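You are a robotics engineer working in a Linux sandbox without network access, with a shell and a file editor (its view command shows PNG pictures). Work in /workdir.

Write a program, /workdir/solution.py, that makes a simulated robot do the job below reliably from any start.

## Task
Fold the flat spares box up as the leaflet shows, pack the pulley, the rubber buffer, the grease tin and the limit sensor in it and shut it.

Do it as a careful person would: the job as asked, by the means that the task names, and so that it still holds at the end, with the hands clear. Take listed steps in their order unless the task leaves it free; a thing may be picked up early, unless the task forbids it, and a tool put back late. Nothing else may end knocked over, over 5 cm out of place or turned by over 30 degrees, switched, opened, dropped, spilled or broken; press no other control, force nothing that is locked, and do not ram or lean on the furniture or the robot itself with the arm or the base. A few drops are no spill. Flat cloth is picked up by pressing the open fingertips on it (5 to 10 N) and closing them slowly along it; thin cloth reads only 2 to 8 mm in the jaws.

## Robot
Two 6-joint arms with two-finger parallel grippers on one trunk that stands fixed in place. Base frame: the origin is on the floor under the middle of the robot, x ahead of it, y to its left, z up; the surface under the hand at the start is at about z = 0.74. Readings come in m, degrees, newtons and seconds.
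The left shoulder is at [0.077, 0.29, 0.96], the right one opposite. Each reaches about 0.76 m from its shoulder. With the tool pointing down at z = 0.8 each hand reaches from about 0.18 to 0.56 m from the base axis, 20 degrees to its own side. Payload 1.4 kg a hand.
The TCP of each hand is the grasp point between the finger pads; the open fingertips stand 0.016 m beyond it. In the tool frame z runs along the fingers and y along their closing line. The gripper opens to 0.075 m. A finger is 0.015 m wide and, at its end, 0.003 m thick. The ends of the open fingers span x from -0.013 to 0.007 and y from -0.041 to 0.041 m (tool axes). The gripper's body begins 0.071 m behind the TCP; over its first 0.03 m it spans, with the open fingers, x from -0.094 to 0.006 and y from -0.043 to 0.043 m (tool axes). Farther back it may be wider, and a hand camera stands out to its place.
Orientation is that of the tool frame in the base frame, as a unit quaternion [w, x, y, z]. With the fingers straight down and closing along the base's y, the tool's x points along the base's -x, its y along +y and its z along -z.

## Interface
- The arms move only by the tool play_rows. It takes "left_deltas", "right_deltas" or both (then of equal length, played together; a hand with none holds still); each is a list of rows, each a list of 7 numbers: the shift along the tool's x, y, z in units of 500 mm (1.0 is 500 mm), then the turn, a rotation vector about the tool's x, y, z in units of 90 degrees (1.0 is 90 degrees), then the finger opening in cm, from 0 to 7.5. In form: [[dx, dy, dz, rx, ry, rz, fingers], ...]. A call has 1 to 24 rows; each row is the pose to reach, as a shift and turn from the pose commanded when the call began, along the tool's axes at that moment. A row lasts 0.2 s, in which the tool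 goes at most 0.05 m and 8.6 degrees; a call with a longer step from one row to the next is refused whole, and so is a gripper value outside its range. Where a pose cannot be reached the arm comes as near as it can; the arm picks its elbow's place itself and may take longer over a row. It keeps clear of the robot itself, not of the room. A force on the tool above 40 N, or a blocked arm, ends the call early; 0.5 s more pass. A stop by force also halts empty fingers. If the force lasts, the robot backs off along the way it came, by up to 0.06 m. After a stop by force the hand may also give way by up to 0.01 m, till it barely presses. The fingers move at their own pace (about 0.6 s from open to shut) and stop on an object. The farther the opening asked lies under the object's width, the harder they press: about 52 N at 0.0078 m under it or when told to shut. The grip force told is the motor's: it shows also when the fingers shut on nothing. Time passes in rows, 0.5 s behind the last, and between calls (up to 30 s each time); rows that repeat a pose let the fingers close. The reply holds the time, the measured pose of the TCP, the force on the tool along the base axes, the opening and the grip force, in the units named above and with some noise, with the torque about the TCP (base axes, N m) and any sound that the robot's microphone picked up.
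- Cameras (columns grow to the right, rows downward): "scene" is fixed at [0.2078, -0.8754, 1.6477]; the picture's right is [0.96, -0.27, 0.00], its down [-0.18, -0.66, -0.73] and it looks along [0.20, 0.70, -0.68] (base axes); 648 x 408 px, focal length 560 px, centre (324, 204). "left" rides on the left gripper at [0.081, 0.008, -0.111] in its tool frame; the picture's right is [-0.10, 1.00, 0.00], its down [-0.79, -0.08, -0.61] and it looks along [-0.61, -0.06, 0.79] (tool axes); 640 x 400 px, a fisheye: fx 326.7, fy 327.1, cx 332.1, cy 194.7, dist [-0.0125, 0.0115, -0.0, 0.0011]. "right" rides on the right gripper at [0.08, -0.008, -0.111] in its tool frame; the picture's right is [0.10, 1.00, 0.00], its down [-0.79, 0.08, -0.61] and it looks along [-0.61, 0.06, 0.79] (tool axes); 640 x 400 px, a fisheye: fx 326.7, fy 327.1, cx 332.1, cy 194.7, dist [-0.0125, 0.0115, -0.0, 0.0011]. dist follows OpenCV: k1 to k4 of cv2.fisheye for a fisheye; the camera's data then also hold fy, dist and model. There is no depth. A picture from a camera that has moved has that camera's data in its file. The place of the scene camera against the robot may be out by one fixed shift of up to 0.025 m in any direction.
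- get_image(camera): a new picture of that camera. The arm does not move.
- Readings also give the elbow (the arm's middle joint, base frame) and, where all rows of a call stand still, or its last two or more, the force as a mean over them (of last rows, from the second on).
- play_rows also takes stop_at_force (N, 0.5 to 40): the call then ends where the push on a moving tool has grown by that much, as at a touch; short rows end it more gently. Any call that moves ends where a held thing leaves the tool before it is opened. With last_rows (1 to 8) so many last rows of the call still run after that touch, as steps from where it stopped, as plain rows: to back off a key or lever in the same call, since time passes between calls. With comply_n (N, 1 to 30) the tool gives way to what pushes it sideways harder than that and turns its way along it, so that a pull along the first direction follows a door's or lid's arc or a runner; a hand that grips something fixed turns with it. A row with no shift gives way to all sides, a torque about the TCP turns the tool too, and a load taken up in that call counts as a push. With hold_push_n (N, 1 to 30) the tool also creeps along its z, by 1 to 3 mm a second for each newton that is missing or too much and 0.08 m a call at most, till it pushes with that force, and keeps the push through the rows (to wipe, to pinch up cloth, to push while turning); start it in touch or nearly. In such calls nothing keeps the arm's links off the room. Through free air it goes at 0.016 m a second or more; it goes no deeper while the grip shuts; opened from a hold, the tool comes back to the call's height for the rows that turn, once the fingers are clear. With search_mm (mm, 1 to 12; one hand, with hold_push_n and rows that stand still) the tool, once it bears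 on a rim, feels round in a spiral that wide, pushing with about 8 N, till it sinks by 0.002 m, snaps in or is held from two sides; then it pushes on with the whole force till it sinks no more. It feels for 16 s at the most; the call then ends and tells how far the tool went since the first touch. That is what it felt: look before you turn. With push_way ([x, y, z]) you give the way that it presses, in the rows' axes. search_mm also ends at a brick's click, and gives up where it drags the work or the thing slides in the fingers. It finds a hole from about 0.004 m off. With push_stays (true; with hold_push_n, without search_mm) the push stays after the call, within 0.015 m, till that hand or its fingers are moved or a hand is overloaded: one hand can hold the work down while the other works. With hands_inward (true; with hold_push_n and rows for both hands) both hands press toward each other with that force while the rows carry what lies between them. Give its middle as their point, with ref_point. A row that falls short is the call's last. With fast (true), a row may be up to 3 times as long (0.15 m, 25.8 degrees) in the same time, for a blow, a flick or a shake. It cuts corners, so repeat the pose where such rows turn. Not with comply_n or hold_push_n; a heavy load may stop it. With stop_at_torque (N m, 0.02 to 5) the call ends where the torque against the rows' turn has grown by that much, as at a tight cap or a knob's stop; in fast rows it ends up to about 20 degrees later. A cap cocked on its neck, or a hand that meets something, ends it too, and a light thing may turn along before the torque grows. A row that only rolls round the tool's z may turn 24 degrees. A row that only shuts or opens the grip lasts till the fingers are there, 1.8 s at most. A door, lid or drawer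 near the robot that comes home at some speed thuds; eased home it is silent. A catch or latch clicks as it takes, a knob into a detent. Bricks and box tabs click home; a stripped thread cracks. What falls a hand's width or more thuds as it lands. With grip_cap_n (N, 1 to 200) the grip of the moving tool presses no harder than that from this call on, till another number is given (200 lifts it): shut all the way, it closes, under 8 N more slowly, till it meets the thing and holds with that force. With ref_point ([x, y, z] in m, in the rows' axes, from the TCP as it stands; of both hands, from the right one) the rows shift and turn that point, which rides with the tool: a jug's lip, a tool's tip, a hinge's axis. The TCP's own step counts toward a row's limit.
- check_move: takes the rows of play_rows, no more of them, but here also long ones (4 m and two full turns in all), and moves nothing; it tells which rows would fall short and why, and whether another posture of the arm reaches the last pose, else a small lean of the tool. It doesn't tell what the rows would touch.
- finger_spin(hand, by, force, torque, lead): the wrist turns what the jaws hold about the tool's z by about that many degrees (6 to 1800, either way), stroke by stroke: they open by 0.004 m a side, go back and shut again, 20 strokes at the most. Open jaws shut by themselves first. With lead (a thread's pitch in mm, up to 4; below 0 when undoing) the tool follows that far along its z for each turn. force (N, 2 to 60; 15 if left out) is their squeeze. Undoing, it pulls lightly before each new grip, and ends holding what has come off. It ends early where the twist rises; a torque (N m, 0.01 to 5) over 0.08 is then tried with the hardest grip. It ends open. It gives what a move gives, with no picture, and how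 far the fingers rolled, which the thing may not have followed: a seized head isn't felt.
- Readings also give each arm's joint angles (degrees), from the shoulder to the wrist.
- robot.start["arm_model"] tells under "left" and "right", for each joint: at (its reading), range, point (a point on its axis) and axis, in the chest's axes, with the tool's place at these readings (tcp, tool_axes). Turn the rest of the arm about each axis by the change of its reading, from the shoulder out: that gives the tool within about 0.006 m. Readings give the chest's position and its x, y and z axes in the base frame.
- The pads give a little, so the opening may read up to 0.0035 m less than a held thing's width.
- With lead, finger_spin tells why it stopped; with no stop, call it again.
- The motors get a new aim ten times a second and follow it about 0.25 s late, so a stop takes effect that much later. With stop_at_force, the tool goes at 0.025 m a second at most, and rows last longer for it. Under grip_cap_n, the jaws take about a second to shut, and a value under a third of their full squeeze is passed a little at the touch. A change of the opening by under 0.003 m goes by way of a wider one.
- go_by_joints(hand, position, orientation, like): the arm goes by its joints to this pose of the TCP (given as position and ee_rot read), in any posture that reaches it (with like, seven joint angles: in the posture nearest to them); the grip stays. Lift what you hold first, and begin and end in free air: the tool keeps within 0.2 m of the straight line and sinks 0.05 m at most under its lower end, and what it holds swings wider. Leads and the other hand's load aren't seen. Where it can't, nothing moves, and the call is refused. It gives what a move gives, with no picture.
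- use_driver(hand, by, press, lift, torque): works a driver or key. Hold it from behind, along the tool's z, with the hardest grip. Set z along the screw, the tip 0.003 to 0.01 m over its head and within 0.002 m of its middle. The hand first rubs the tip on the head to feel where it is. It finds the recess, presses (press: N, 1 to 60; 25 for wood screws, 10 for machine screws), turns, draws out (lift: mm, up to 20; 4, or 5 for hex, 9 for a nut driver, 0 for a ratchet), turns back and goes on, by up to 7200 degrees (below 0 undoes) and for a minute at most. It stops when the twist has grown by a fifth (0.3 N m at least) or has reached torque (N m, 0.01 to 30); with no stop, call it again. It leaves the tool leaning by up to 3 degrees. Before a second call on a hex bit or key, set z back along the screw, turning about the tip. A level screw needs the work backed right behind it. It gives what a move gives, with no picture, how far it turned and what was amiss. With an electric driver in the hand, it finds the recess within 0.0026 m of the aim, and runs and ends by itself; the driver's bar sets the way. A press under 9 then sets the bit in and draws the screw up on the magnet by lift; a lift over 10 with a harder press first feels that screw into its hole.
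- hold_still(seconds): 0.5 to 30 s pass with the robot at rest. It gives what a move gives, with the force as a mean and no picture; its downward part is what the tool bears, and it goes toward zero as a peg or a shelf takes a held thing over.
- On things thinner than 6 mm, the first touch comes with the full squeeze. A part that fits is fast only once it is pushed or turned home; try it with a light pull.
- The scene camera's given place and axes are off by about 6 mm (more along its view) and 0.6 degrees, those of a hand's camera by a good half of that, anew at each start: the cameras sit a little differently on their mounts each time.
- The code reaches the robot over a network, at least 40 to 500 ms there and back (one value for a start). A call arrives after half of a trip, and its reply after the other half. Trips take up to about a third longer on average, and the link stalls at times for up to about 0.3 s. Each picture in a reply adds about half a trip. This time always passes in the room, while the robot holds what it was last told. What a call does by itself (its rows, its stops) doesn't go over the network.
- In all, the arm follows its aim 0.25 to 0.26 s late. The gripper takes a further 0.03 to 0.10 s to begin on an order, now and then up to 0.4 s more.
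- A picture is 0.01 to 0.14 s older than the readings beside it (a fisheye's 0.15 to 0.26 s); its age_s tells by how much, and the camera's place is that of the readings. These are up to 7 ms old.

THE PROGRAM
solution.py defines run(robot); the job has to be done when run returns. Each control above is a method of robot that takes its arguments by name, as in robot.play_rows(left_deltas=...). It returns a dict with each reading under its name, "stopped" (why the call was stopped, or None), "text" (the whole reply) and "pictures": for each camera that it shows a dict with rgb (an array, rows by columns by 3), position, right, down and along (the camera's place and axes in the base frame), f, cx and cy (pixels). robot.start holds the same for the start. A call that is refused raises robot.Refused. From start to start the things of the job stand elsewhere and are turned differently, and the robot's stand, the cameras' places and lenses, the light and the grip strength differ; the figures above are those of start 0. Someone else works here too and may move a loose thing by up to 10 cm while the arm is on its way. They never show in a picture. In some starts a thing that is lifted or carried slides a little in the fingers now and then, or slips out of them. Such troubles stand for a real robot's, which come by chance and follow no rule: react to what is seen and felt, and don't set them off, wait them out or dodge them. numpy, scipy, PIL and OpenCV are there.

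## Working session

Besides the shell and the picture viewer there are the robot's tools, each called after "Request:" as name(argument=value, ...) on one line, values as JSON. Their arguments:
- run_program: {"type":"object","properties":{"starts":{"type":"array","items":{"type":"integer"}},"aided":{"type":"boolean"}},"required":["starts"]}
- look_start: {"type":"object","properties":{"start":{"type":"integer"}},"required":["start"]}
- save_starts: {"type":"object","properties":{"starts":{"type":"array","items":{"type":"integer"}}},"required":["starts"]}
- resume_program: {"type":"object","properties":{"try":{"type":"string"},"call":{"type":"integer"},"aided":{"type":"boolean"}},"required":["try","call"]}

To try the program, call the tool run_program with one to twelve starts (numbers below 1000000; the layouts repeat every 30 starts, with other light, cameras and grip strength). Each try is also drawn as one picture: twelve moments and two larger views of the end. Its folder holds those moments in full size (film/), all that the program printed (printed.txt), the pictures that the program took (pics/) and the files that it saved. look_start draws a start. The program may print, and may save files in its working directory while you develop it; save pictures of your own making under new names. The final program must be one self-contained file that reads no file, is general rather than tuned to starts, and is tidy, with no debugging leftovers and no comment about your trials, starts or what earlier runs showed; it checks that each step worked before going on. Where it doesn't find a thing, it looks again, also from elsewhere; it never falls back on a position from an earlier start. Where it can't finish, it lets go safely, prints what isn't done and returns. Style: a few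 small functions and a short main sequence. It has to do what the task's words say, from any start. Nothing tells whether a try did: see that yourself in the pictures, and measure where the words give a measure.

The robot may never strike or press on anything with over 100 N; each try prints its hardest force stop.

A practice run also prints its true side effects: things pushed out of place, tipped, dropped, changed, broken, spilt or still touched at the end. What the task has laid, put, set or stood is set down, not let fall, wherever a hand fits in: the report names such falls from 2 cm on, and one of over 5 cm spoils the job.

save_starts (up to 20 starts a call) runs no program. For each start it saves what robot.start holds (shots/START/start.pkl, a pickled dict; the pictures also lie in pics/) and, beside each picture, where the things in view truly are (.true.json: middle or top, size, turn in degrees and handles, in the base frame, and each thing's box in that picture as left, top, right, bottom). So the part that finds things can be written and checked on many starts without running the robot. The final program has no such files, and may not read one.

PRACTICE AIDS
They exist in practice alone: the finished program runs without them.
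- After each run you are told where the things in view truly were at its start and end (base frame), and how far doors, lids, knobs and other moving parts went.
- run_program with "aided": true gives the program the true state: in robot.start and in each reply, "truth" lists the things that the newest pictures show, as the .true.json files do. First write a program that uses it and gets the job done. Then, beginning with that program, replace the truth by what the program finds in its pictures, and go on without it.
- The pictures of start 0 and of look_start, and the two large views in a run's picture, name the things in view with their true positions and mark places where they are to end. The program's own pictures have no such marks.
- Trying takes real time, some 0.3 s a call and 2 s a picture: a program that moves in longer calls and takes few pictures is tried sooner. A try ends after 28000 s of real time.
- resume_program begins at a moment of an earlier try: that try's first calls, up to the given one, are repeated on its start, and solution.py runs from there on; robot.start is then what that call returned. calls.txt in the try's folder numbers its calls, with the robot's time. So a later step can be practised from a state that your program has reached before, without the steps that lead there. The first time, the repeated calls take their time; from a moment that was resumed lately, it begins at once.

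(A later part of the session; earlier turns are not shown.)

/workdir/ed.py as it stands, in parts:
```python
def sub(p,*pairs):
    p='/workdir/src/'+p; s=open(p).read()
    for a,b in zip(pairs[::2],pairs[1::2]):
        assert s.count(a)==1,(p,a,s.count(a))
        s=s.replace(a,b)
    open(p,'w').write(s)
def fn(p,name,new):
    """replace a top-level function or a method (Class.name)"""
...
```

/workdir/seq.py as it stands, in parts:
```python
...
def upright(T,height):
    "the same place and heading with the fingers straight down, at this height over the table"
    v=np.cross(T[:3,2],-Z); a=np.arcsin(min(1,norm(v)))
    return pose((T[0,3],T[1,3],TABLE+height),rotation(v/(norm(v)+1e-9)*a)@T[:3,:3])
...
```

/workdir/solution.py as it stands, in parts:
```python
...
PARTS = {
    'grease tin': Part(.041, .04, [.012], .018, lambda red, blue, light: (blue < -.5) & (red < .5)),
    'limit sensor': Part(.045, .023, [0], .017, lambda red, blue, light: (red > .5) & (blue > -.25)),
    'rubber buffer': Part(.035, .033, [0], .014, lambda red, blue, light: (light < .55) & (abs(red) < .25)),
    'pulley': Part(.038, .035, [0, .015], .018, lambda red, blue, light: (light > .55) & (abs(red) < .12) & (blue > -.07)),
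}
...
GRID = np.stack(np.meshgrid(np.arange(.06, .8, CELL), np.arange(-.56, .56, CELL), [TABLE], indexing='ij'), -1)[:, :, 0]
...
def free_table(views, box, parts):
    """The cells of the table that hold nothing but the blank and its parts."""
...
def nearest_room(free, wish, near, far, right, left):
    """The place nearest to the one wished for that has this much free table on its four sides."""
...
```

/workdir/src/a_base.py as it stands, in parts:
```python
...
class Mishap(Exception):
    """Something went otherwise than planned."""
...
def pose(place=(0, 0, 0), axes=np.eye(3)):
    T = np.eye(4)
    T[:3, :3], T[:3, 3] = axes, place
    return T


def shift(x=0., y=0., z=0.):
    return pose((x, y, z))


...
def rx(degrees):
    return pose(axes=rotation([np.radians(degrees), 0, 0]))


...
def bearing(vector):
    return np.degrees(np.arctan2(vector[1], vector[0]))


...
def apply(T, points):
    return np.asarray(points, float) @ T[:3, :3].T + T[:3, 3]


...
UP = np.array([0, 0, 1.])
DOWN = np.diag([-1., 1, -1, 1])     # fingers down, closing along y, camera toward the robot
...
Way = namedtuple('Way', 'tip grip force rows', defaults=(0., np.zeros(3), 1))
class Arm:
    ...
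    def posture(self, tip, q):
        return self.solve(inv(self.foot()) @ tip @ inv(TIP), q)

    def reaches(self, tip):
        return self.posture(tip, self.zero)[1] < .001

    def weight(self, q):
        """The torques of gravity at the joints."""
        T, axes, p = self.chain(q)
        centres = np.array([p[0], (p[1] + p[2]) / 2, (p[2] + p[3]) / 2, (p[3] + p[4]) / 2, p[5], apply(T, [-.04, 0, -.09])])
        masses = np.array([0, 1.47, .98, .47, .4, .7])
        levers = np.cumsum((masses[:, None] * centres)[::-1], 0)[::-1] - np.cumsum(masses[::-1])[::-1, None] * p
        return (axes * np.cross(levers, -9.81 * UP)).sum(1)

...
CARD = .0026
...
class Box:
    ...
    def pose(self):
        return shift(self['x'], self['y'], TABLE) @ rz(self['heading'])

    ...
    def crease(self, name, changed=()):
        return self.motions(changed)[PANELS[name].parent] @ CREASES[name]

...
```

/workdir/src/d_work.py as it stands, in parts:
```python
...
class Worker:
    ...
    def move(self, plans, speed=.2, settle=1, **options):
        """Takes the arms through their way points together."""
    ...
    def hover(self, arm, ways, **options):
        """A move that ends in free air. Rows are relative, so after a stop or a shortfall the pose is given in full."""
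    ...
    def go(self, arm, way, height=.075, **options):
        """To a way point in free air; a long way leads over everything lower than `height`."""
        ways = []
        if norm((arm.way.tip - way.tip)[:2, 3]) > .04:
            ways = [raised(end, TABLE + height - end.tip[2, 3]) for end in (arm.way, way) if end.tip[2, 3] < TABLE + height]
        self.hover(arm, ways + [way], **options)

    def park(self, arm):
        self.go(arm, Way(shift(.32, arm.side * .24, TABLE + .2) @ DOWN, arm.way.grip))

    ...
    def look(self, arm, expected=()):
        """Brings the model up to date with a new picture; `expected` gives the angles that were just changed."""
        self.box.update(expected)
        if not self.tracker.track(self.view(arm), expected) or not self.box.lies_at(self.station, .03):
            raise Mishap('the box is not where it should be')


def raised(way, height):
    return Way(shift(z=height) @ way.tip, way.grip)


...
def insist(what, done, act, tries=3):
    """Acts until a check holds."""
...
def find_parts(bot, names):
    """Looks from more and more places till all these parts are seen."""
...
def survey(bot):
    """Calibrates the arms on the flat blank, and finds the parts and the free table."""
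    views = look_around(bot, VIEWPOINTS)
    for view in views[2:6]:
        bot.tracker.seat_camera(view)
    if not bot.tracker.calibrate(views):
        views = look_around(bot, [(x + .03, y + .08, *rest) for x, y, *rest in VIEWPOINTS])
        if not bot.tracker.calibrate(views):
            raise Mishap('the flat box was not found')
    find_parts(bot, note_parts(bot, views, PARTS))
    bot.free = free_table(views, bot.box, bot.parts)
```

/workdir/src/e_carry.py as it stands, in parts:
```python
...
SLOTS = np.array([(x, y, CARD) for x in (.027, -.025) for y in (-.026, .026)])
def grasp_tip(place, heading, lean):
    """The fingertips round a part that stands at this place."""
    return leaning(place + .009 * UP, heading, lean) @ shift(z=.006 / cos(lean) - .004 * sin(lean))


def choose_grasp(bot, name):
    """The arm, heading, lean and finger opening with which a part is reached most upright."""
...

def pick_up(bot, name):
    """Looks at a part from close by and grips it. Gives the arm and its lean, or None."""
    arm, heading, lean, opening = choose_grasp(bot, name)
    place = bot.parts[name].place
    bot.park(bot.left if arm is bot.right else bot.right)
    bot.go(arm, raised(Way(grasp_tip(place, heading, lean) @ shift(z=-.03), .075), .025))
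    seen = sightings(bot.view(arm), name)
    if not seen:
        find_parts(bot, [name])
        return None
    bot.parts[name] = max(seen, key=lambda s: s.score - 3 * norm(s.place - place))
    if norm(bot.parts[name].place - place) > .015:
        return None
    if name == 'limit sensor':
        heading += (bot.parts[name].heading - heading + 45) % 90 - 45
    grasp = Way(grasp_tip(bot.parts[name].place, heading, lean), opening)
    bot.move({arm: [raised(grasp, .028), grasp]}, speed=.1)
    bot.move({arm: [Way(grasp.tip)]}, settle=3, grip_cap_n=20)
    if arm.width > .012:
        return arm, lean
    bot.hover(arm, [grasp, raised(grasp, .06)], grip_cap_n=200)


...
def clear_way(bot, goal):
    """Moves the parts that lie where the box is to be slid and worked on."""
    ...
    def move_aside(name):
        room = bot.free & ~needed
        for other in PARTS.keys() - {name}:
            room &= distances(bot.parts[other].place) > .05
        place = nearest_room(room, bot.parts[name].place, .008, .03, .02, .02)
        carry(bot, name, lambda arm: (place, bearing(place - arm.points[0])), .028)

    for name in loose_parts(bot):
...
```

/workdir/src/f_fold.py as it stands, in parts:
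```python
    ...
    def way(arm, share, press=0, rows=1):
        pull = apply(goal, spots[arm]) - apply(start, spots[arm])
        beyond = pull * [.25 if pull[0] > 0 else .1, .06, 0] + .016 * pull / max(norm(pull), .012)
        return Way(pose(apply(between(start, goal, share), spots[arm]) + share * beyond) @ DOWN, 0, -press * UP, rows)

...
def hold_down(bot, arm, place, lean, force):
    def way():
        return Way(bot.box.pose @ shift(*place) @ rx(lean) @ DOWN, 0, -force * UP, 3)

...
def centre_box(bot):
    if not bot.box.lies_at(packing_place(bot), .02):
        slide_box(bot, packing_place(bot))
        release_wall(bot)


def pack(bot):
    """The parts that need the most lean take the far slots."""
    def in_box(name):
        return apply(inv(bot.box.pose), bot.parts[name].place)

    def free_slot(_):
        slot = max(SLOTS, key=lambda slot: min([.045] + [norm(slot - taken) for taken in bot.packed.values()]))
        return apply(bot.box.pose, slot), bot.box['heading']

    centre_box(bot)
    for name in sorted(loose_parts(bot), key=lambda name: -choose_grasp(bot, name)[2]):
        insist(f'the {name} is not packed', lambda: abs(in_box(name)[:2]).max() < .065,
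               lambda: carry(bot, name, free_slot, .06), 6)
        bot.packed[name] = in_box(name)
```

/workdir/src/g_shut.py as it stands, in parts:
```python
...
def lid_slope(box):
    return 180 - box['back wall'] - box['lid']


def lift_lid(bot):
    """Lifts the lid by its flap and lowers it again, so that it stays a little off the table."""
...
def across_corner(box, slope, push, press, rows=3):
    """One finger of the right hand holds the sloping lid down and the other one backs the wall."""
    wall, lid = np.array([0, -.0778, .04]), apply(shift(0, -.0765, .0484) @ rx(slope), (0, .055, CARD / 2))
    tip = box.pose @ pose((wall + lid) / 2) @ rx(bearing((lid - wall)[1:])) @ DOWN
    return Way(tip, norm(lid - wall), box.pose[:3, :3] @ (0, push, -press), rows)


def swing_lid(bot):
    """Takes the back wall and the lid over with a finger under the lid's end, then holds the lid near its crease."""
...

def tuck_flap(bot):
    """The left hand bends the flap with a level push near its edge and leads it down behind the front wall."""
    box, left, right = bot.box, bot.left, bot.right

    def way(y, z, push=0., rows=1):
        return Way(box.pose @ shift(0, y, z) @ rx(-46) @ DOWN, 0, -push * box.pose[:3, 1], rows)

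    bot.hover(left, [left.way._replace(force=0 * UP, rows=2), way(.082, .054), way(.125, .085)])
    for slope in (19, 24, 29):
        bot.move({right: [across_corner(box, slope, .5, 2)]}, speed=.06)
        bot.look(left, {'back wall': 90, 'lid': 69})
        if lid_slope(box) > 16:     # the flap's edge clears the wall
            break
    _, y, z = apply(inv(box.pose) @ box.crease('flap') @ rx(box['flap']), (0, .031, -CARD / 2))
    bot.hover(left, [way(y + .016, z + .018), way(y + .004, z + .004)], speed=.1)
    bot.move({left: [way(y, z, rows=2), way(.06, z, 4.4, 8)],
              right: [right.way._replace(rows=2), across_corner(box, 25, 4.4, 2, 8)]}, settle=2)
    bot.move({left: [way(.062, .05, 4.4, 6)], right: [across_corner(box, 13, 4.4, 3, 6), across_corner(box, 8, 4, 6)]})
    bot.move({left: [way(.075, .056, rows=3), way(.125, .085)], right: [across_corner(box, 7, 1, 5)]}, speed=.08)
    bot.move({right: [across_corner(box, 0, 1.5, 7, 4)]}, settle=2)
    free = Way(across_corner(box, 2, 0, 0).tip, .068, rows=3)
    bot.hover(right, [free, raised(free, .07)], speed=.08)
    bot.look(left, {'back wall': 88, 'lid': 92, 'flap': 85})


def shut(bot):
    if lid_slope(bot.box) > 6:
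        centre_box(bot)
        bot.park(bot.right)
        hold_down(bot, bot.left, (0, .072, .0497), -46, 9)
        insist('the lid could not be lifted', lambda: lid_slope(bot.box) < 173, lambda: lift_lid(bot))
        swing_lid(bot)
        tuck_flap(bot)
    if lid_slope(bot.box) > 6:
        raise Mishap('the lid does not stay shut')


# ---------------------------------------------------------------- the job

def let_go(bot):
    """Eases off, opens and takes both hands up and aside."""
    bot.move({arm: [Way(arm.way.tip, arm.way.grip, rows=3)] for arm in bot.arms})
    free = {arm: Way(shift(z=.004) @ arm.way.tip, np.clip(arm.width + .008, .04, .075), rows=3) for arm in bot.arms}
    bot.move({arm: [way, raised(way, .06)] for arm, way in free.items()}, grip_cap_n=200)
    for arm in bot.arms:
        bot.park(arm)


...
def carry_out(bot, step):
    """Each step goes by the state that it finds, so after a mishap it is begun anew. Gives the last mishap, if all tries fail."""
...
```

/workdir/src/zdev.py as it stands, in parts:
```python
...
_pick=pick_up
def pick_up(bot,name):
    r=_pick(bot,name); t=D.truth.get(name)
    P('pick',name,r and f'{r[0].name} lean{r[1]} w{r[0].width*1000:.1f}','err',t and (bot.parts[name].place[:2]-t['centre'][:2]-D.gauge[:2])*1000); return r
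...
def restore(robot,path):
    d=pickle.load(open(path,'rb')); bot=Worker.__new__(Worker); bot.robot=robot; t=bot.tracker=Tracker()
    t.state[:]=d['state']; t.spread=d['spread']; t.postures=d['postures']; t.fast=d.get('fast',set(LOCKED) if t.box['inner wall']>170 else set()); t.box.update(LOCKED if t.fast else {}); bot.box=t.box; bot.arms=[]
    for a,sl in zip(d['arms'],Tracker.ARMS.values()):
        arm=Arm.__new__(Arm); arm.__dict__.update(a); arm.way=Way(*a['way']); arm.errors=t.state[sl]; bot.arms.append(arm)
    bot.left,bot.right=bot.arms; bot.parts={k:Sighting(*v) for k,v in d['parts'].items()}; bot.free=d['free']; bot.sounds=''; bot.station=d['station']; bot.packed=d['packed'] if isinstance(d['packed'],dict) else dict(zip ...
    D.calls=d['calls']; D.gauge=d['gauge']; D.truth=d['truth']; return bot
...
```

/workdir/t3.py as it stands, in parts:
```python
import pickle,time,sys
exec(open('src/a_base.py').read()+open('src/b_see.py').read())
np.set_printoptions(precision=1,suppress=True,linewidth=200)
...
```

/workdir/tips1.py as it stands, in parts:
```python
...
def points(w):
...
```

```bash
cd /workdir; cat > /tmp/e.py <<'E'
from ed import *
fn('g_shut.py','tuck_flap','''def tuck_flap(bot):
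    """The left hand bends the flap with a level push near its edge and leads it down behind the front wall."""
    box, left, right = bot.box, bot.left, bot.right

    def finger(y, z, push=0., rows=1):
        return Way(box.pose @ shift(0, y, z) @ rx(-46) @ DOWN, 0, -push * box.pose[:3, 1], rows)

    def corner(slope, push, press, rows=3):
        return across_corner(box, slope - excess, push, press, rows)

    bot.hover(left, [Way(left.way.tip, rows=2), finger(.082, .054), finger(.125, .085)])
    box['back wall'] = 90
    for aim in (19, 24, 29):
        bot.move({right: [across_corner(box, aim, .5, 2)]}, speed=.06)
        bot.look(left, {'lid': 69})
        if lid_slope(box) > 16:     # the flap's edge clears the wall
            break
    excess = max(0, lid_slope(box) - aim - 3)
    _, y, z = apply(inv(box.pose) @ box.crease('flap') @ rx(box['flap']), (0, .031, -CARD / 2))
    bot.hover(left, [finger(y + .016, z + .018), finger(y + .004, z + .004)], speed=.1)
    bot.move({left: [finger(y, z, rows=2), finger(.06, z, 4.4, 8)],
              right: [right.way._replace(rows=2), across_corner(box, aim + 6, 4.4, 2, 8)]}, settle=2)
    bot.move({left: [finger(.062, .05, 4.4, 6)], right: [corner(13, 4.4, 3, 6), corner(8, 4, 6)]})
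    bot.move({left: [finger(.075, .056, rows=3), finger(.125, .085)], right: [corner(7, 1, 5), corner(3, 1.5, 6)]}, speed=.08)
    free = Way(corner(4, 0, 0).tip, .068, rows=3)
    bot.hover(right, [free, raised(free, .07)], speed=.08)
    bot.look(left, {'back wall': 88, 'lid': 90, 'flap': 87})


def press_lid(bot):
    """Presses the lid's front end down till it is level with the rim."""
    top = Way(bot.box.pose @ shift(0, .05, .0497) @ rx(-20) @ DOWN)
    bot.park(bot.right)
    bot.go(bot.left, raised(top, .04))
    bot.move({bot.left: [top, Way(top.tip, 0, -3 * UP, 2)]}, speed=.06)
    bot.hover(bot.left, [raised(top, .04), Way(bot.box.pose @ shift(0, .125, .085) @ rx(-46) @ DOWN)])
    bot.look(bot.left, {'lid': 92})
''')
fn('g_shut.py','shut','''def shut(bot):
    if lid_slope(bot.box) > 13:
        centre_box(bot)
        bot.park(bot.right)
        hold_down(bot, bot.left, (0, .072, .0497), -46, 9)
        insist('the lid could not be lifted', lambda: lid_slope(bot.box) < 173, lambda: lift_lid(bot))
        swing_lid(bot)
        tuck_flap(bot)
    if lid_slope(bot.box) < 13:
        press_lid(bot)
    if lid_slope(bot.box) > 6:
        raise Mishap('the lid does not stay shut')
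''')
fn('e_carry.py','choose_grasp','''def choose_grasp(bot, name, onward=()):
    """The arm, heading, lean and finger opening with which a part, and the places `onward`, are reached most upright."""
    _, place, lying = bot.parts[name]
    for lean in range(5, 55, 5):
        for arm in sorted(bot.arms, key=lambda arm: norm(place - arm.points[0])):
            heading, width = arm.bearing(place), PARTS[name].width
            if name == 'limit sensor':
                quarters = round((heading - lying) / 90)
                heading, width = lying + 90 * quarters, .044 if quarters % 2 else .024
            tips = [grasp_tip(place, heading, lean - 5)] + [grasp_tip(other, arm.bearing(other), lean - 5) for other in onward]
            if all(arm.reaches(shift(z=height) @ tip) for tip in tips for height in (0, .06)):
                return arm, heading, lean, width + .02
    raise Mishap(f'the {name} is out of reach')
''')
sub('e_carry.py','def pick_up(bot, name):','def pick_up(bot, name, onward):','= choose_grasp(bot, name)\n','= choose_grasp(bot, name, onward)\n')
fn('e_carry.py','carry','''def free_slot(bot):
    return max(SLOTS, key=lambda slot: min([.045] + [norm(slot - taken) for taken in bot.packed.values()]))


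def carry(bot, name, spot=None):
    """One go at taking a part to a spot on the table or, without one, into the box."""
    grasp = pick_up(bot, name, [] if spot is None else [spot])
    if not grasp:
        return
    arm, lean = grasp
    source, width, height = arm.way, arm.width, .06 if spot is None else .028

    def place():
        return apply(bot.box.pose, free_slot(bot)) if spot is None else spot

    def goal():
        stance = (bot.box['heading'], max(min(lean, 10), lean - 18)) if spot is None else (arm.bearing(spot), lean)
        return Way(grasp_tip(place() + .001 * UP, *stance))

    try:
        bot.move({arm: [raised(source, height), raised(goal(), height)]})
        if spot is None:
            bot.look(arm)
    except Mishap:
        bot.move({arm: [raised(source, height), source]}, speed=.1)
        raise
    if arm.width > .012:
        bot.move({arm: [raised(goal(), height - .01), goal()]}, speed=.1, settle=2)
    held, free = arm.width > .012, Way(arm.way.tip, width + .01, rows=3)
    bot.hover(arm, [free, Way(raised(goal(), height + .005).tip, free.grip)], grip_cap_n=200)
    bot.parts[name] = bot.parts[name]._replace(place=place())
    if not held:
        find_parts(bot, [name])
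''')
sub('e_carry.py','''        place = nearest_room(room, bot.parts[name].place, .008, .03, .02, .02)
        carry(bot, name, lambda arm: (place, bearing(place - arm.points[0])), .028)
''','''        carry(bot, name, nearest_room(room, bot.parts[name].place, .008, .03, .02, .02))
''')
sub('f_fold.py','''    def free_slot(_):
        slot = max(SLOTS, key=lambda slot: min([.045] + [norm(slot - taken) for taken in bot.packed.values()]))
        return apply(bot.box.pose, slot), bot.box['heading']

''','','carry(bot, name, free_slot, .06)','carry(bot, name)')
sub('a_base.py','''    def weight(self, q):''','''    def bearing(self, place):
        return bearing(place - self.points[0])

    def weight(self, q):''')
sub('d_work.py','''    bot.free = free_table(views, bot.box, bot.parts)
''','''    bot.free, bot.station = free_table(views, bot.box, bot.parts), bot.box.pose
''')
sub('zdev.py','def pick_up(bot,name):\n    r=_pick(bot,name)','def pick_up(bot,name,onward):\n    r=_pick(bot,name,onward)','''    let_go(bot)
_view''','''    carry_out(bot,let_go)
_view''')
E
python3 /tmp/e.py; ./mk.sh 'def run(robot): D.tries=4; dev(robot)'; cat > t10.py <<'E'
from off import *
import solution as S
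# dry run of the parking plan on saved surveys
for d in sorted(glob.glob('runs/089_start*')):
    class R: start=None
    bot=S.restore(R,d+'/survey.pkl'); goal=pose(nearest_room(bot.free & (GRID[..., 0] > .18), np.array([.352, .03]), .14, .12, .3, .195))
    def carry(bot,name,spot=None):
        a,h,l,o=choose_grasp(bot,name,[spot]); print(d[5:],name,bot.parts[name].place[:2]*1000,'->',spot[:2]*1000,a.name,l,'elbow',np.degrees(a.posture(grasp_tip(spot,a.bearing(spot),l),a.zero)[0][2]).round()); bot.parts[name]=bot.parts[name]._replace(place=spot)
    S.carry=carry; S.clear_way(bot,goal)
E
python3 t10.py
```

```text
089_start2 grease tin [448 -107] -> [518 -106] right 10 elbow 57.0
089_start2 rubber buffer [429 -184] -> [512 -184] right 5 elbow 62.0
089_start2 pulley [418 221] -> [426 270] left 5 elbow 102.0
089_start4 grease tin [496 5] -> [520 4] left 25 elbow 65.0
089_start4 limit sensor [452 -186] -> [512 -186] right 5 elbow 64.0
089_start4 rubber buffer [508 109] -> [520 110] left 10 elbow 55.0
089_start9 grease tin [438 20] -> [520 20] left 20 elbow 61.0
089_start9 limit sensor [484 187] -> [508 200] left 5 elbow 67.0
089_start9 rubber buffer [497 -153] -> [514 -154] right 5 elbow 56.0
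```

Request:
run_program(starts=[2,4,9,14,16,24], aided=true)

```text
start 2: the program ran to its end; ended at 562 s after 334 calls; force stops 0; side effects: none; picture: runs/090_start2/film.png
truly, at the start (base frame, m): flat spares box middle [0.249, 0.02, 0.741], turned -174.0 degrees; pulley middle [0.419, 0.218, 0.749], turned 154.0 degrees; flat spares box inside top [0.249, 0.018, 0.743], turned -174.0 degrees; rubber buffer middle [0.432, -0.187, 0.749], turned 114.0 degrees; grease tin middle [0.451, -0.109, 0.749], turned 132.0 degrees; limit sensor middle [0.517, 0.076, 0.748], turned 32.0 degrees; flat spares box left front ear middle [0.332, 0.132, 0.741], turned to -0.0 degrees (shut 90.0, open 0.0); white guide roller middle [0.325, 0.29, 0.746], turned -90.0 degrees; white guide roller middle [0.4, 0.29, 0.746], turned -90.0 degrees; flat spares box lid middle [0.271, -0.174, 0.741], turned to 0.0 degrees (shut 90.0, open 0.0); flat spares box left lid wing middle [0.355, -0.168, 0.741], turned to 0.0 degrees (shut 90.0, open 0.0); flat spares box inner wall middle [0.232, 0.173, 0.741], turned to 0.0 degrees (shut 90.0, open 0.0); flat spares box wall top middle [0.235, 0.146, 0.741], turned to -0.0 degrees (shut 90.0, open 0.0); flat spares box back wall middle [0.26, -0.08, 0.741], turned to -0.0 degrees (shut 90.0, open 0.0); flat spares box front wall middle [0.238, 0.12, 0.741], turned to -0.0 degrees (shut 90.0, open 0.0); flat spares box left back ear middle [0.354, -0.069, 0.741], turned to 0.0 degrees (shut 90.0, open 0.0)
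truly, at the end (base frame, m): flat spares box middle [0.341, 0.007, 0.741], turned 180.0 degrees; flat spares box inside top [0.341, 0.006, 0.743], turned 180.0 degrees; white guide roller middle [0.325, 0.29, 0.746], turned -90.0 degrees; white guide roller middle [0.4, 0.29, 0.746], turned -90.0 degrees; flat spares box wall top middle [0.341, 0.081, 0.789], turned to 80.7 degrees (shut 90.0, open 0.0); orange bridge bar middle [0.25, 0.33, 0.744], turned 0.0 degrees; brass spacer middle [0.325, 0.365, 0.746], turned -90.0 degrees; flat spares box front wall middle [0.341, 0.084, 0.765], turned to 89.5 degrees (shut 90.0, open 0.0); flat spares box inner wall middle [0.341, 0.077, 0.766], turned to 98.3 degrees (shut 90.0, open 0.0); brass spacer middle [0.4, 0.365, 0.746], turned -90.0 degrees; flat spares box back wall middle [0.34, -0.07, 0.765], turned to 87.6 degrees (shut 90.0, open 0.0); flat spares box right back ear middle [0.295, -0.066, 0.765], turned to 89.9 degrees (shut 90.0, open 0.0); steel thumb nut middle [0.47, 0.3, 0.747], turned 90.0 degrees; steel thumb nut middle [0.47, 0.36, 0.747], turned 90.0 degrees; flat spares box lid middle [0.341, 0.001, 0.787], turned to 93.6 degrees (shut 90.0, open 0.0); flat spares box right side middle [0.269, 0.008, 0.765], turned to 89.4 degrees (shut 90.0, open 0.0)
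truly, parts that move: flat spares box left front ear turns from 90 (shut) to 0 (open) degrees: -0 at the start, -16.9 to 143.9 on the way, 89.6 at the end; flat spares box lid turns from 90 (shut) to 0 (open) degrees: 0 at the start, -0.6 to 93.6 on the way, 93.6 at the end; flat spares box left lid wing turns from 90 (shut) to 0 (open) degrees: 0 at the start, 0 to 172 on the way, 91.1 at the end; flat spares box inner wall turns from 90 (shut) to 0 (open) degrees: 0 at the start, -0.2 to 122.4 on the way, 98.3 at the end; flat spares box wall top turns from 90 (shut) to 0 (open) degrees: -0 at the start, -0.8 to 85.2 on the way, 80.7 at the end; flat spares box back wall turns from 90 (shut) to 0 (open) degrees: -0 at the start, -1.8 to 90.5 on the way, 87.6 at the end; flat spares box front wall turns from 90 (shut) to 0 (open) degrees: -0 at the start, -0.4 to 90.5 on the way, 89.5 at the end; flat spares box left back ear turns from 90 (shut) to 0 (open) degrees: 0 at the start, -16.9 to 172 on the way, 90 at the end

start 4: the program ran to its end; ended at 704 s after 405 calls; force stops 2, the hardest at 40 N; side effects: none; picture: runs/090_start4/film.png
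truly, at the start (base frame, m): flat spares box middle [0.266, 0.112, 0.741], turned 173.0 degrees; pulley middle [0.443, 0.294, 0.749], turned -98.0 degrees; flat spares box inside top [0.266, 0.11, 0.743], turned 173.0 degrees; rubber buffer middle [0.505, 0.122, 0.749], turned 122.0 degrees; grease tin middle [0.496, 0.018, 0.749], turned 121.0 degrees; limit sensor middle [0.453, -0.179, 0.748], turned -129.0 degrees; flat spares box lid middle [0.243, -0.082, 0.741], turned to 0.0 degrees (shut 90.0, open 0.0); flat spares box back wall middle [0.254, 0.012, 0.741], turned to -0.0 degrees (shut 90.0, open 0.0); flat spares box left lid wing middle [0.327, -0.095, 0.741], turned to 0.0 degrees (shut 90.0, open 0.0); flat spares box left back ear middle [0.349, 0.001, 0.741], turned to 0.0 degrees (shut 90.0, open 0.0); flat spares box right lid wing middle [0.158, -0.075, 0.741], turned to 0.0 degrees (shut 90.0, open 0.0); flat spares box lid flap middle [0.232, -0.172, 0.741], turned to 0.0 degrees (shut 90.0, open 0.0); flat spares box right back ear middle [0.16, 0.024, 0.741], turned to 0.0 degrees (shut 90.0, open 0.0); flat spares box wall top middle [0.282, 0.238, 0.741], turned to -0.0 degrees (shut 90.0, open 0.0); flat spares box front wall middle [0.279, 0.211, 0.741], turned to -0.0 degrees (shut 90.0, open 0.0); flat spares box left front ear middle [0.373, 0.202, 0.741], turned to -0.0 degrees (shut 90.0, open 0.0)
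truly, at the end (base frame, m): flat spares box middle [0.341, 0.011, 0.741], turned -178.0 degrees; flat spares box inside top [0.341, 0.01, 0.743], turned -178.0 degrees; flat spares box wall top middle [0.338, 0.085, 0.789], turned to 81.0 degrees (shut 90.0, open 0.0); flat spares box front wall middle [0.338, 0.088, 0.765], turned to 89.5 degrees (shut 90.0, open 0.0); white guide roller middle [0.325, 0.39, 0.746], turned -90.0 degrees; flat spares box inner wall middle [0.338, 0.081, 0.766], turned to 98.0 degrees (shut 90.0, open 0.0); flat spares box back wall middle [0.344, -0.066, 0.765], turned to 87.7 degrees (shut 90.0, open 0.0); flat spares box right back ear middle [0.298, -0.063, 0.765], turned to 90.0 degrees (shut 90.0, open 0.0); white guide roller middle [0.4, 0.39, 0.746], turned -90.0 degrees; orange bridge bar middle [0.25, 0.43, 0.744], turned 0.0 degrees; flat spares box lid middle [0.341, 0.005, 0.787], turned to 93.2 degrees (shut 90.0, open 0.0); steel thumb nut middle [0.47, 0.4, 0.747], turned 90.0 degrees; brass spacer middle [0.325, 0.465, 0.746], turned -90.0 degrees; flat spares box right lid wing middle [0.274, 0.005, 0.769], turned to 90.8 degrees (shut 90.0, open 0.0); flat spares box right side middle [0.269, 0.009, 0.765], turned to 89.3 degrees (shut 90.0, open 0.0); brass spacer middle [0.4, 0.465, 0.746], turned -90.0 degrees
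truly, parts that move: flat spares box lid turns from 90 (shut) to 0 (open) degrees: 0 at the start, -0.6 to 93.2 on the way, 93.2 at the end; flat spares box back wall turns from 90 (shut) to 0 (open) degrees: -0 at the start, -1.8 to 90.6 on the way, 87.7 at the end; flat spares box left lid wing turns from 90 (shut) to 0 (open) degrees: 0 at the start, 0 to 172 on the way, 91.1 at the end; flat spares box left back ear turns from 90 (shut) to 0 (open) degrees: 0 at the start, -17.7 to 172 on the way, 89.5 at the end; flat spares box right lid wing turns from 90 (shut) to 0 (open) degrees: 0 at the start, 0 to 172 on the way, 90.8 at the end; flat spares box lid flap turns from 90 (shut) to 0 (open) degrees: 0 at the start, 0 to 120.3 on the way, 86.6 at the end; flat spares box right back ear turns from 90 (shut) to 0 (open) degrees: 0 at the start, -16.8 to 172 on the way, 90 at the end; flat spares box wall top turns from 90 (shut) to 0 (open) degrees: -0 at the start, -0.6 to 89.1 on the way, 81 at the end

start 9: the program ran to its end; ended at 597 s after 353 calls; force stops 0; side effects: none; picture: runs/090_start9/film.png
truly, at the start (base frame, m): flat spares box middle [0.259, 0.106, 0.741], turned -170.0 degrees; pulley middle [0.426, 0.335, 0.749], turned 165.0 degrees; flat spares box inside top [0.26, 0.104, 0.743], turned -170.0 degrees; rubber buffer middle [0.508, -0.16, 0.749], turned -43.0 degrees; grease tin middle [0.454, 0.018, 0.749], turned 119.0 degrees; limit sensor middle [0.504, 0.186, 0.748], turned 63.0 degrees; flat spares box lid middle [0.292, -0.087, 0.741], turned to 0.0 degrees (shut 90.0, open 0.0); flat spares box back wall middle [0.276, 0.007, 0.741], turned to -0.0 degrees (shut 90.0, open 0.0); flat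 spares box right lid wing middle [0.209, -0.104, 0.741], turned to 0.0 degrees (shut 90.0, open 0.0); flat spares box right back ear middle [0.182, -0.009, 0.741], turned to 0.0 degrees (shut 90.0, open 0.0); flat spares box left lid wing middle [0.376, -0.076, 0.741], turned to 0.0 degrees (shut 90.0, open 0.0); flat spares box lid flap middle [0.307, -0.176, 0.741], turned to 0.0 degrees (shut 90.0, open 0.0); flat spares box left back ear middle [0.37, 0.023, 0.741], turned to 0.0 degrees (shut 90.0, open 0.0); flat spares box front wall middle [0.243, 0.204, 0.741], turned to -0.0 degrees (shut 90.0, open 0.0); flat spares box wall top middle [0.238, 0.231, 0.741], turned to -0.0 degrees (shut 90.0, open 0.0); flat spares box left front ear middle [0.336, 0.222, 0.741], turned to -0.0 degrees (shut 90.0, open 0.0)
truly, at the end (base frame, m): flat spares box middle [0.351, 0.017, 0.741], turned -179.0 degrees; flat spares box inside top [0.351, 0.015, 0.743], turned -179.0 degrees; flat spares box wall top middle [0.35, 0.09, 0.789], turned to 81.8 degrees (shut 90.0, open 0.0); flat spares box front wall middle [0.35, 0.093, 0.765], turned to 89.4 degrees (shut 90.0, open 0.0); flat spares box inner wall middle [0.35, 0.086, 0.766], turned to 97.3 degrees (shut 90.0, open 0.0); white guide roller middle [0.325, 0.39, 0.746], turned -90.0 degrees; flat spares box back wall middle [0.352, -0.061, 0.765], turned to 87.6 degrees (shut 90.0, open 0.0); white guide roller middle [0.4, 0.39, 0.746], turned -90.0 degrees; orange bridge bar middle [0.25, 0.43, 0.744], turned 0.0 degrees; flat spares box lid middle [0.351, 0.01, 0.786], turned to 94.0 degrees (shut 90.0, open 0.0); steel thumb nut middle [0.47, 0.4, 0.747], turned 90.0 degrees; brass spacer middle [0.325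, 0.465, 0.746], turned -90.0 degrees; flat spares box right side middle [0.279, 0.016, 0.765], turned to 89.5 degrees (shut 90.0, open 0.0); flat spares box right lid wing middle [0.284, 0.011, 0.768], turned to 91.2 degrees (shut 90.0, open 0.0); brass spacer middle [0.4, 0.465, 0.746], turned -90.0 degrees; flat spares box left side middle [0.423, 0.018, 0.765], turned to 89.5 degrees (shut 90.0, open 0.0)
truly, parts that move: flat spares box lid turns from 90 (shut) to 0 (open) degrees: 0 at the start, -0.7 to 94 on the way, 94 at the end; flat spares box back wall turns from 90 (shut) to 0 (open) degrees: -0 at the start, -1.8 to 90.5 on the way, 87.6 at the end; flat spares box right lid wing turns from 90 (shut) to 0 (open) degrees: 0 at the start, 0 to 172 on the way, 91.2 at the end; flat spares box right back ear turns from 90 (shut) to 0 (open) degrees: 0 at the start, -17.8 to 172 on the way, 89.8 at the end; flat spares box left lid wing turns from 90 (shut) to 0 (open) degrees: 0 at the start, 0 to 172 on the way, 91.3 at the end; flat spares box lid flap turns from 90 (shut) to 0 (open) degrees: 0 at the start, 0 to 116.3 on the way, 85.7 at the end; flat spares box left back ear turns from 90 (shut) to 0 (open) degrees: 0 at the start, -19.5 to 172 on the way, 89.5 at the end; flat spares box front wall turns from 90 (shut) to 0 (open) degrees: -0 at the start, -0.4 to 94.2 on the way, 89.4 at the end

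start 14: the program ran to its end; ended at 721 s after 359 calls; force stops 1, the hardest at 40 N; side effects: none; picture: runs/090_start14/film.png
truly, at the start (base frame, m): flat spares box middle [0.324, 0.012, 0.741], turned 142.0 degrees; pulley middle [0.484, -0.076, 0.749], turned -71.0 degrees; flat spares box inside top [0.323, 0.011, 0.743], turned 142.0 degrees; rubber buffer middle [0.389, -0.163, 0.749], turned -14.0 degrees; grease tin middle [0.532, 0.133, 0.749], turned -33.0 degrees; limit sensor middle [0.526, -0.015, 0.748], turned -56.0 degrees; flat spares box left back ear middle [0.336, -0.125, 0.741], turned to 0.0 degrees (shut 90.0, open 0.0); flat spares box right front ear middle [0.313, 0.152, 0.741], turned to -0.0 degrees (shut 90.0, open 0.0); flat spares box inner wall middle [0.419, 0.133, 0.741], turned to 0.0 degrees (shut 90.0, open 0.0); flat spares box wall top middle [0.402, 0.112, 0.741], turned to -0.0 degrees (shut 90.0, open 0.0); flat spares box back wall middle [0.261, -0.066, 0.741], turned to -0.0 degrees (shut 90.0, open 0.0); flat spares box front wall middle [0.386, 0.091, 0.741], turned to -0.0 degrees (shut 90.0, open 0.0); flat spares box left lid wing middle [0.267, -0.196, 0.741], turned to 0.0 degrees (shut 90.0, open 0.0); flat spares box left side middle [0.398, -0.047, 0.741], turned to -0.0 degrees (shut 90.0, open 0.0); flat spares box lid middle [0.203, -0.141, 0.741], turned to -0.0 degrees (shut 90.0, open 0.0); white guide roller middle [0.325, 0.29, 0.746], turned -90.0 degrees
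truly, at the end (base frame, m): flat spares box middle [0.338, 0.001, 0.741], turned -178.0 degrees; flat spares box inside top [0.338, 0.0, 0.743], turned -178.0 degrees; white guide roller middle [0.325, 0.29, 0.746], turned -90.0 degrees; white guide roller middle [0.4, 0.29, 0.746], turned -90.0 degrees; flat spares box wall top middle [0.335, 0.075, 0.789], turned to 80.0 degrees (shut 90.0, open 0.0); orange bridge bar middle [0.25, 0.33, 0.744], turned 0.0 degrees; brass spacer middle [0.325, 0.365, 0.746], turned -90.0 degrees; flat spares box front wall middle [0.335, 0.078, 0.765], turned to 89.5 degrees (shut 90.0, open 0.0); flat spares box inner wall middle [0.335, 0.071, 0.766], turned to 99.0 degrees (shut 90.0, open 0.0); flat spares box right front ear middle [0.293, 0.073, 0.765], turned to 89.6 degrees (shut 90.0, open 0.0); brass spacer middle [0.4, 0.365, 0.746], turned -90.0 degrees; flat spares box back wall middle [0.341, -0.076, 0.765], turned to 87.7 degrees (shut 90.0, open 0.0); flat spares box right back ear middle [0.296, -0.074, 0.765], turned to 89.9 degrees (shut 90.0, open 0.0); steel thumb nut middle [0.47, 0.3, 0.747], turned 90.0 degrees; steel thumb nut middle [0.47, 0.36, 0.747], turned 90.0 degrees; flat spares box lid middle [0.338, -0.006, 0.786], turned to 94.0 degrees (shut 90.0, open 0.0)
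truly, parts that move: flat spares box left back ear turns from 90 (shut) to 0 (open) degrees: 0 at the start, -15.7 to 172 on the way, 89.5 at the end; flat spares box right front ear turns from 90 (shut) to 0 (open) degrees: -0 at the start, -17.9 to 137.6 on the way, 89.6 at the end; flat spares box inner wall turns from 90 (shut) to 0 (open) degrees: 0 at the start, -0.2 to 120.9 on the way, 99 at the end; flat spares box wall top turns from 90 (shut) to 0 (open) degrees: -0 at the start, -0.6 to 87.3 on the way, 80 at the end; flat spares box back wall turns from 90 (shut) to 0 (open) degrees: -0 at the start, -1.7 to 90.6 on the way, 87.7 at the end; flat spares box front wall turns from 90 (shut) to 0 (open) degrees: -0 at the start, -0.4 to 91.3 on the way, 89.5 at the end; flat spares box left lid wing turns from 90 (shut) to 0 (open) degrees: 0 at the start, -0.1 to 172 on the way, 91.4 at the end; flat spares box left side turns from 90 (shut) to 0 (open) degrees: -0 at the start, -0 to 142.2 on the way, 89.5 at the end

start 16: the program ran to its end; ended at 660 s after 397 calls; force stops 0; side effects: none; picture: runs/090_start16/film.png
truly, at the start (base frame, m): flat spares box middle [0.284, 0.043, 0.741], turned -178.0 degrees; pulley middle [0.522, 0.183, 0.749], turned 48.0 degrees; flat spares box inside top [0.284, 0.041, 0.743], turned -178.0 degrees; rubber buffer middle [0.505, 0.117, 0.749], turned -133.0 degrees; grease tin middle [0.495, 0.049, 0.749], turned 56.0 degrees; limit sensor middle [0.496, -0.026, 0.748], turned 2.0 degrees; flat spares box back wall middle [0.287, -0.057, 0.741], turned to -0.0 degrees (shut 90.0, open 0.0); flat spares box left back ear middle [0.382, -0.054, 0.741], turned to 0.0 degrees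 (shut 90.0, open 0.0); flat spares box lid middle [0.29, -0.152, 0.741], turned to 0.0 degrees (shut 90.0, open 0.0); flat spares box left lid wing middle [0.375, -0.153, 0.741], turned to 0.0 degrees (shut 90.0, open 0.0); flat spares box right back ear middle [0.192, -0.059, 0.741], turned to 0.0 degrees (shut 90.0, open 0.0); flat spares box right lid wing middle [0.205, -0.158, 0.741], turned to 0.0 degrees (shut 90.0, open 0.0); flat spares box left side middle [0.38, 0.045, 0.741], turned to -0.0 degrees (shut 90.0, open 0.0); flat spares box inner wall middle [0.28, 0.197, 0.741], turned to 0.0 degrees (shut 90.0, open 0.0); flat spares box lid flap middle [0.292, -0.243, 0.741], turned to 0.0 degrees (shut 90.0, open 0.0); white guide roller middle [0.325, 0.34, 0.746], turned -90.0 degrees
truly, at the end (base frame, m): flat spares box middle [0.336, 0.021, 0.741], turned -179.0 degrees; flat spares box inside top [0.336, 0.02, 0.743], turned -179.0 degrees; flat spares box wall top middle [0.334, 0.095, 0.789], turned to 80.3 degrees (shut 90.0, open 0.0); white guide roller middle [0.325, 0.34, 0.746], turned -90.0 degrees; flat spares box front wall middle [0.334, 0.098, 0.765], turned to 89.5 degrees (shut 90.0, open 0.0); white guide roller middle [0.4, 0.34, 0.746], turned -90.0 degrees; flat spares box right front ear middle [0.292, 0.094, 0.765], turned to 89.6 degrees (shut 90.0, open 0.0); flat spares box inner wall middle [0.334, 0.091, 0.766], turned to 98.7 degrees (shut 90.0, open 0.0); orange bridge bar middle [0.25, 0.38, 0.744], turned 0.0 degrees; flat spares box back wall middle [0.337, -0.056, 0.765], turned to 89.0 degrees (shut 90.0, open 0.0); brass spacer middle [0.325, 0.415, 0.746], turned -90.0 degrees; steel thumb nut middle [0.47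, 0.35, 0.747], turned 90.0 degrees; brass spacer middle [0.4, 0.415, 0.746], turned -90.0 degrees; flat spares box lid middle [0.336, 0.015, 0.785], turned to 93.4 degrees (shut 90.0, open 0.0); flat spares box right side middle [0.264, 0.02, 0.765], turned to 89.5 degrees (shut 90.0, open 0.0); flat spares box right lid wing middle [0.269, 0.017, 0.767], turned to 91.1 degrees (shut 90.0, open 0.0)
truly, parts that move: flat spares box back wall turns from 90 (shut) to 0 (open) degrees: -0 at the start, -2.3 to 90.6 on the way, 89 at the end; flat spares box left back ear turns from 90 (shut) to 0 (open) degrees: 0 at the start, -11 to 172 on the way, 91.4 at the end; flat spares box lid turns from 90 (shut) to 0 (open) degrees: 0 at the start, -0.5 to 93.4 on the way, 93.4 at the end; flat spares box left lid wing turns from 90 (shut) to 0 (open) degrees: 0 at the start, 0 to 172 on the way, 92.9 at the end; flat spares box right back ear turns from 90 (shut) to 0 (open) degrees: 0 at the start, -21.6 to 172 on the way, 91.1 at the end; flat spares box right lid wing turns from 90 (shut) to 0 (open) degrees: 0 at the start, 0 to 172 on the way, 91.1 at the end; flat spares box left side turns from 90 (shut) to 0 (open) degrees: -0 at the start, -0 to 139.9 on the way, 89.5 at the end; flat spares box inner wall turns from 90 (shut) to 0 (open) degrees: 0 at the start, -0.1 to 123.4 on the way, 98.7 at the end
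solution.py:626: RuntimeWarning: invalid value encountered in scalar divide
  hub = cv2.blur(light, (5, 5))[distances(place[:2] + smear / 2) < .009].min() / np.percentile(light[blob], 75)

start 24: the program ran to its end; ended at 670 s after 343 calls; force stops 0; side effects: none; picture: runs/090_start24/film.png
truly, at the start (base frame, m): flat spares box middle [0.343, 0.043, 0.741], turned 161.0 degrees; pulley middle [0.517, 0.027, 0.749], turned 143.0 degrees; flat spares box inside top [0.342, 0.041, 0.743], turned 161.0 degrees; rubber buffer middle [0.402, 0.261, 0.749], turned -85.0 degrees; grease tin middle [0.438, -0.169, 0.749], turned 108.0 degrees; limit sensor middle [0.526, -0.084, 0.748], turned 20.0 degrees; flat spares box right front ear middle [0.287, 0.171, 0.741], turned to -0.0 degrees (shut 90.0, open 0.0); orange t-shirt middle [0.41, -0.658, 0.766], its own corners (two of the hem, then the upper outer ends) [[0.355, -0.681, 0.746], [0.38, -0.634, 0.742], [0.419, -0.692, 0.741], [0.408, -0.512, 0.747]], the middle of its top edge [0.449, -0.62, 0.742], 20% lying open; flat spares box front wall middle [0.376, 0.138, 0.741], turned to -0.0 degrees (shut 90.0, open 0.0); flat spares box right side middle [0.253, 0.075, 0.741], turned to -0.0 degrees (shut 90.0, open 0.0); flat spares box wall top middle [0.385, 0.163, 0.741], turned to -0.0 degrees (shut 90.0, open 0.0); flat spares box inner wall middle [0.394, 0.188, 0.741], turned to 0.0 degrees (shut 90.0, open 0.0); flat spares box left front ear middle [0.466, 0.108, 0.741], turned to -0.0 degrees (shut 90.0, open 0.0); flat spares box right back ear middle [0.22, -0.019, 0.741], turned to 0.0 degrees (shut 90.0, open 0.0); white guide roller middle [0.325, 0.34, 0.746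], turned -90.0 degrees; flat spares box left side middle [0.433, 0.011, 0.741], turned to -0.0 degrees (shut 90.0, open 0.0)
truly, at the end (base frame, m): flat spares box middle [0.334, 0.007, 0.741], turned 180.0 degrees; flat spares box inside top [0.334, 0.005, 0.743], turned 180.0 degrees; white guide roller middle [0.325, 0.34, 0.746], turned -90.0 degrees; flat spares box wall top middle [0.334, 0.081, 0.789], turned to 85.0 degrees (shut 90.0, open 0.0); white guide roller middle [0.4, 0.34, 0.746], turned -90.0 degrees; flat spares box front wall middle [0.334, 0.084, 0.765], turned to 89.4 degrees (shut 90.0, open 0.0); flat spares box right front ear middle [0.291, 0.081, 0.765], turned to 89.6 degrees (shut 90.0, open 0.0); flat spares box inner wall middle [0.334, 0.077, 0.766], turned to 94.1 degrees (shut 90.0, open 0.0); flat spares box lid flap middle [0.334, 0.072, 0.768], turned to 86.4 degrees (shut 90.0, open 0.0); flat spares box back wall middle [0.333, -0.071, 0.765], turned to 87.4 degrees (shut 90.0, open 0.0); orange bridge bar middle [0.25, 0.38, 0.744], turned 0.0 degrees; flat spares box right back ear middle [0.288, -0.066, 0.765], turned to 89.9 degrees (shut 90.0, open 0.0); brass spacer middle [0.325, 0.415, 0.746], turned -90.0 degrees; steel thumb nut middle [0.47, 0.35, 0.747], turned 90.0 degrees; brass spacer middle [0.4, 0.415, 0.746], turned -90.0 degrees; flat spares box lid middle [0.334, 0.0, 0.788], turned to 93.2 degrees (shut 90.0, open 0.0)
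truly, parts that move: flat spares box right front ear turns from 90 (shut) to 0 (open) degrees: -0 at the start, -21.4 to 134.5 on the way, 89.6 at the end; flat spares box front wall turns from 90 (shut) to 0 (open) degrees: -0 at the start, -0.4 to 94.4 on the way, 89.4 at the end; flat spares box right side turns from 90 (shut) to 0 (open) degrees: -0 at the start, -0 to 144.6 on the way, 89.4 at the end; flat spares box wall top turns from 90 (shut) to 0 (open) degrees: -0 at the start, -0.7 to 88.5 on the way, 85 at the end; flat spares box inner wall turns from 90 (shut) to 0 (open) degrees: 0 at the start, -0.2 to 109.4 on the way, 94.1 at the end; flat spares box left front ear turns from 90 (shut) to 0 (open) degrees: -0 at the start, -12 to 138.2 on the way, 89.6 at the end; flat spares box right back ear turns from 90 (shut) to 0 (open) degrees: 0 at the start, -21.3 to 172 on the way, 89.9 at the end; flat spares box left side turns from 90 (shut) to 0 (open) degrees: -0 at the start, -0 to 140.5 on the way, 89.2 at the end
```

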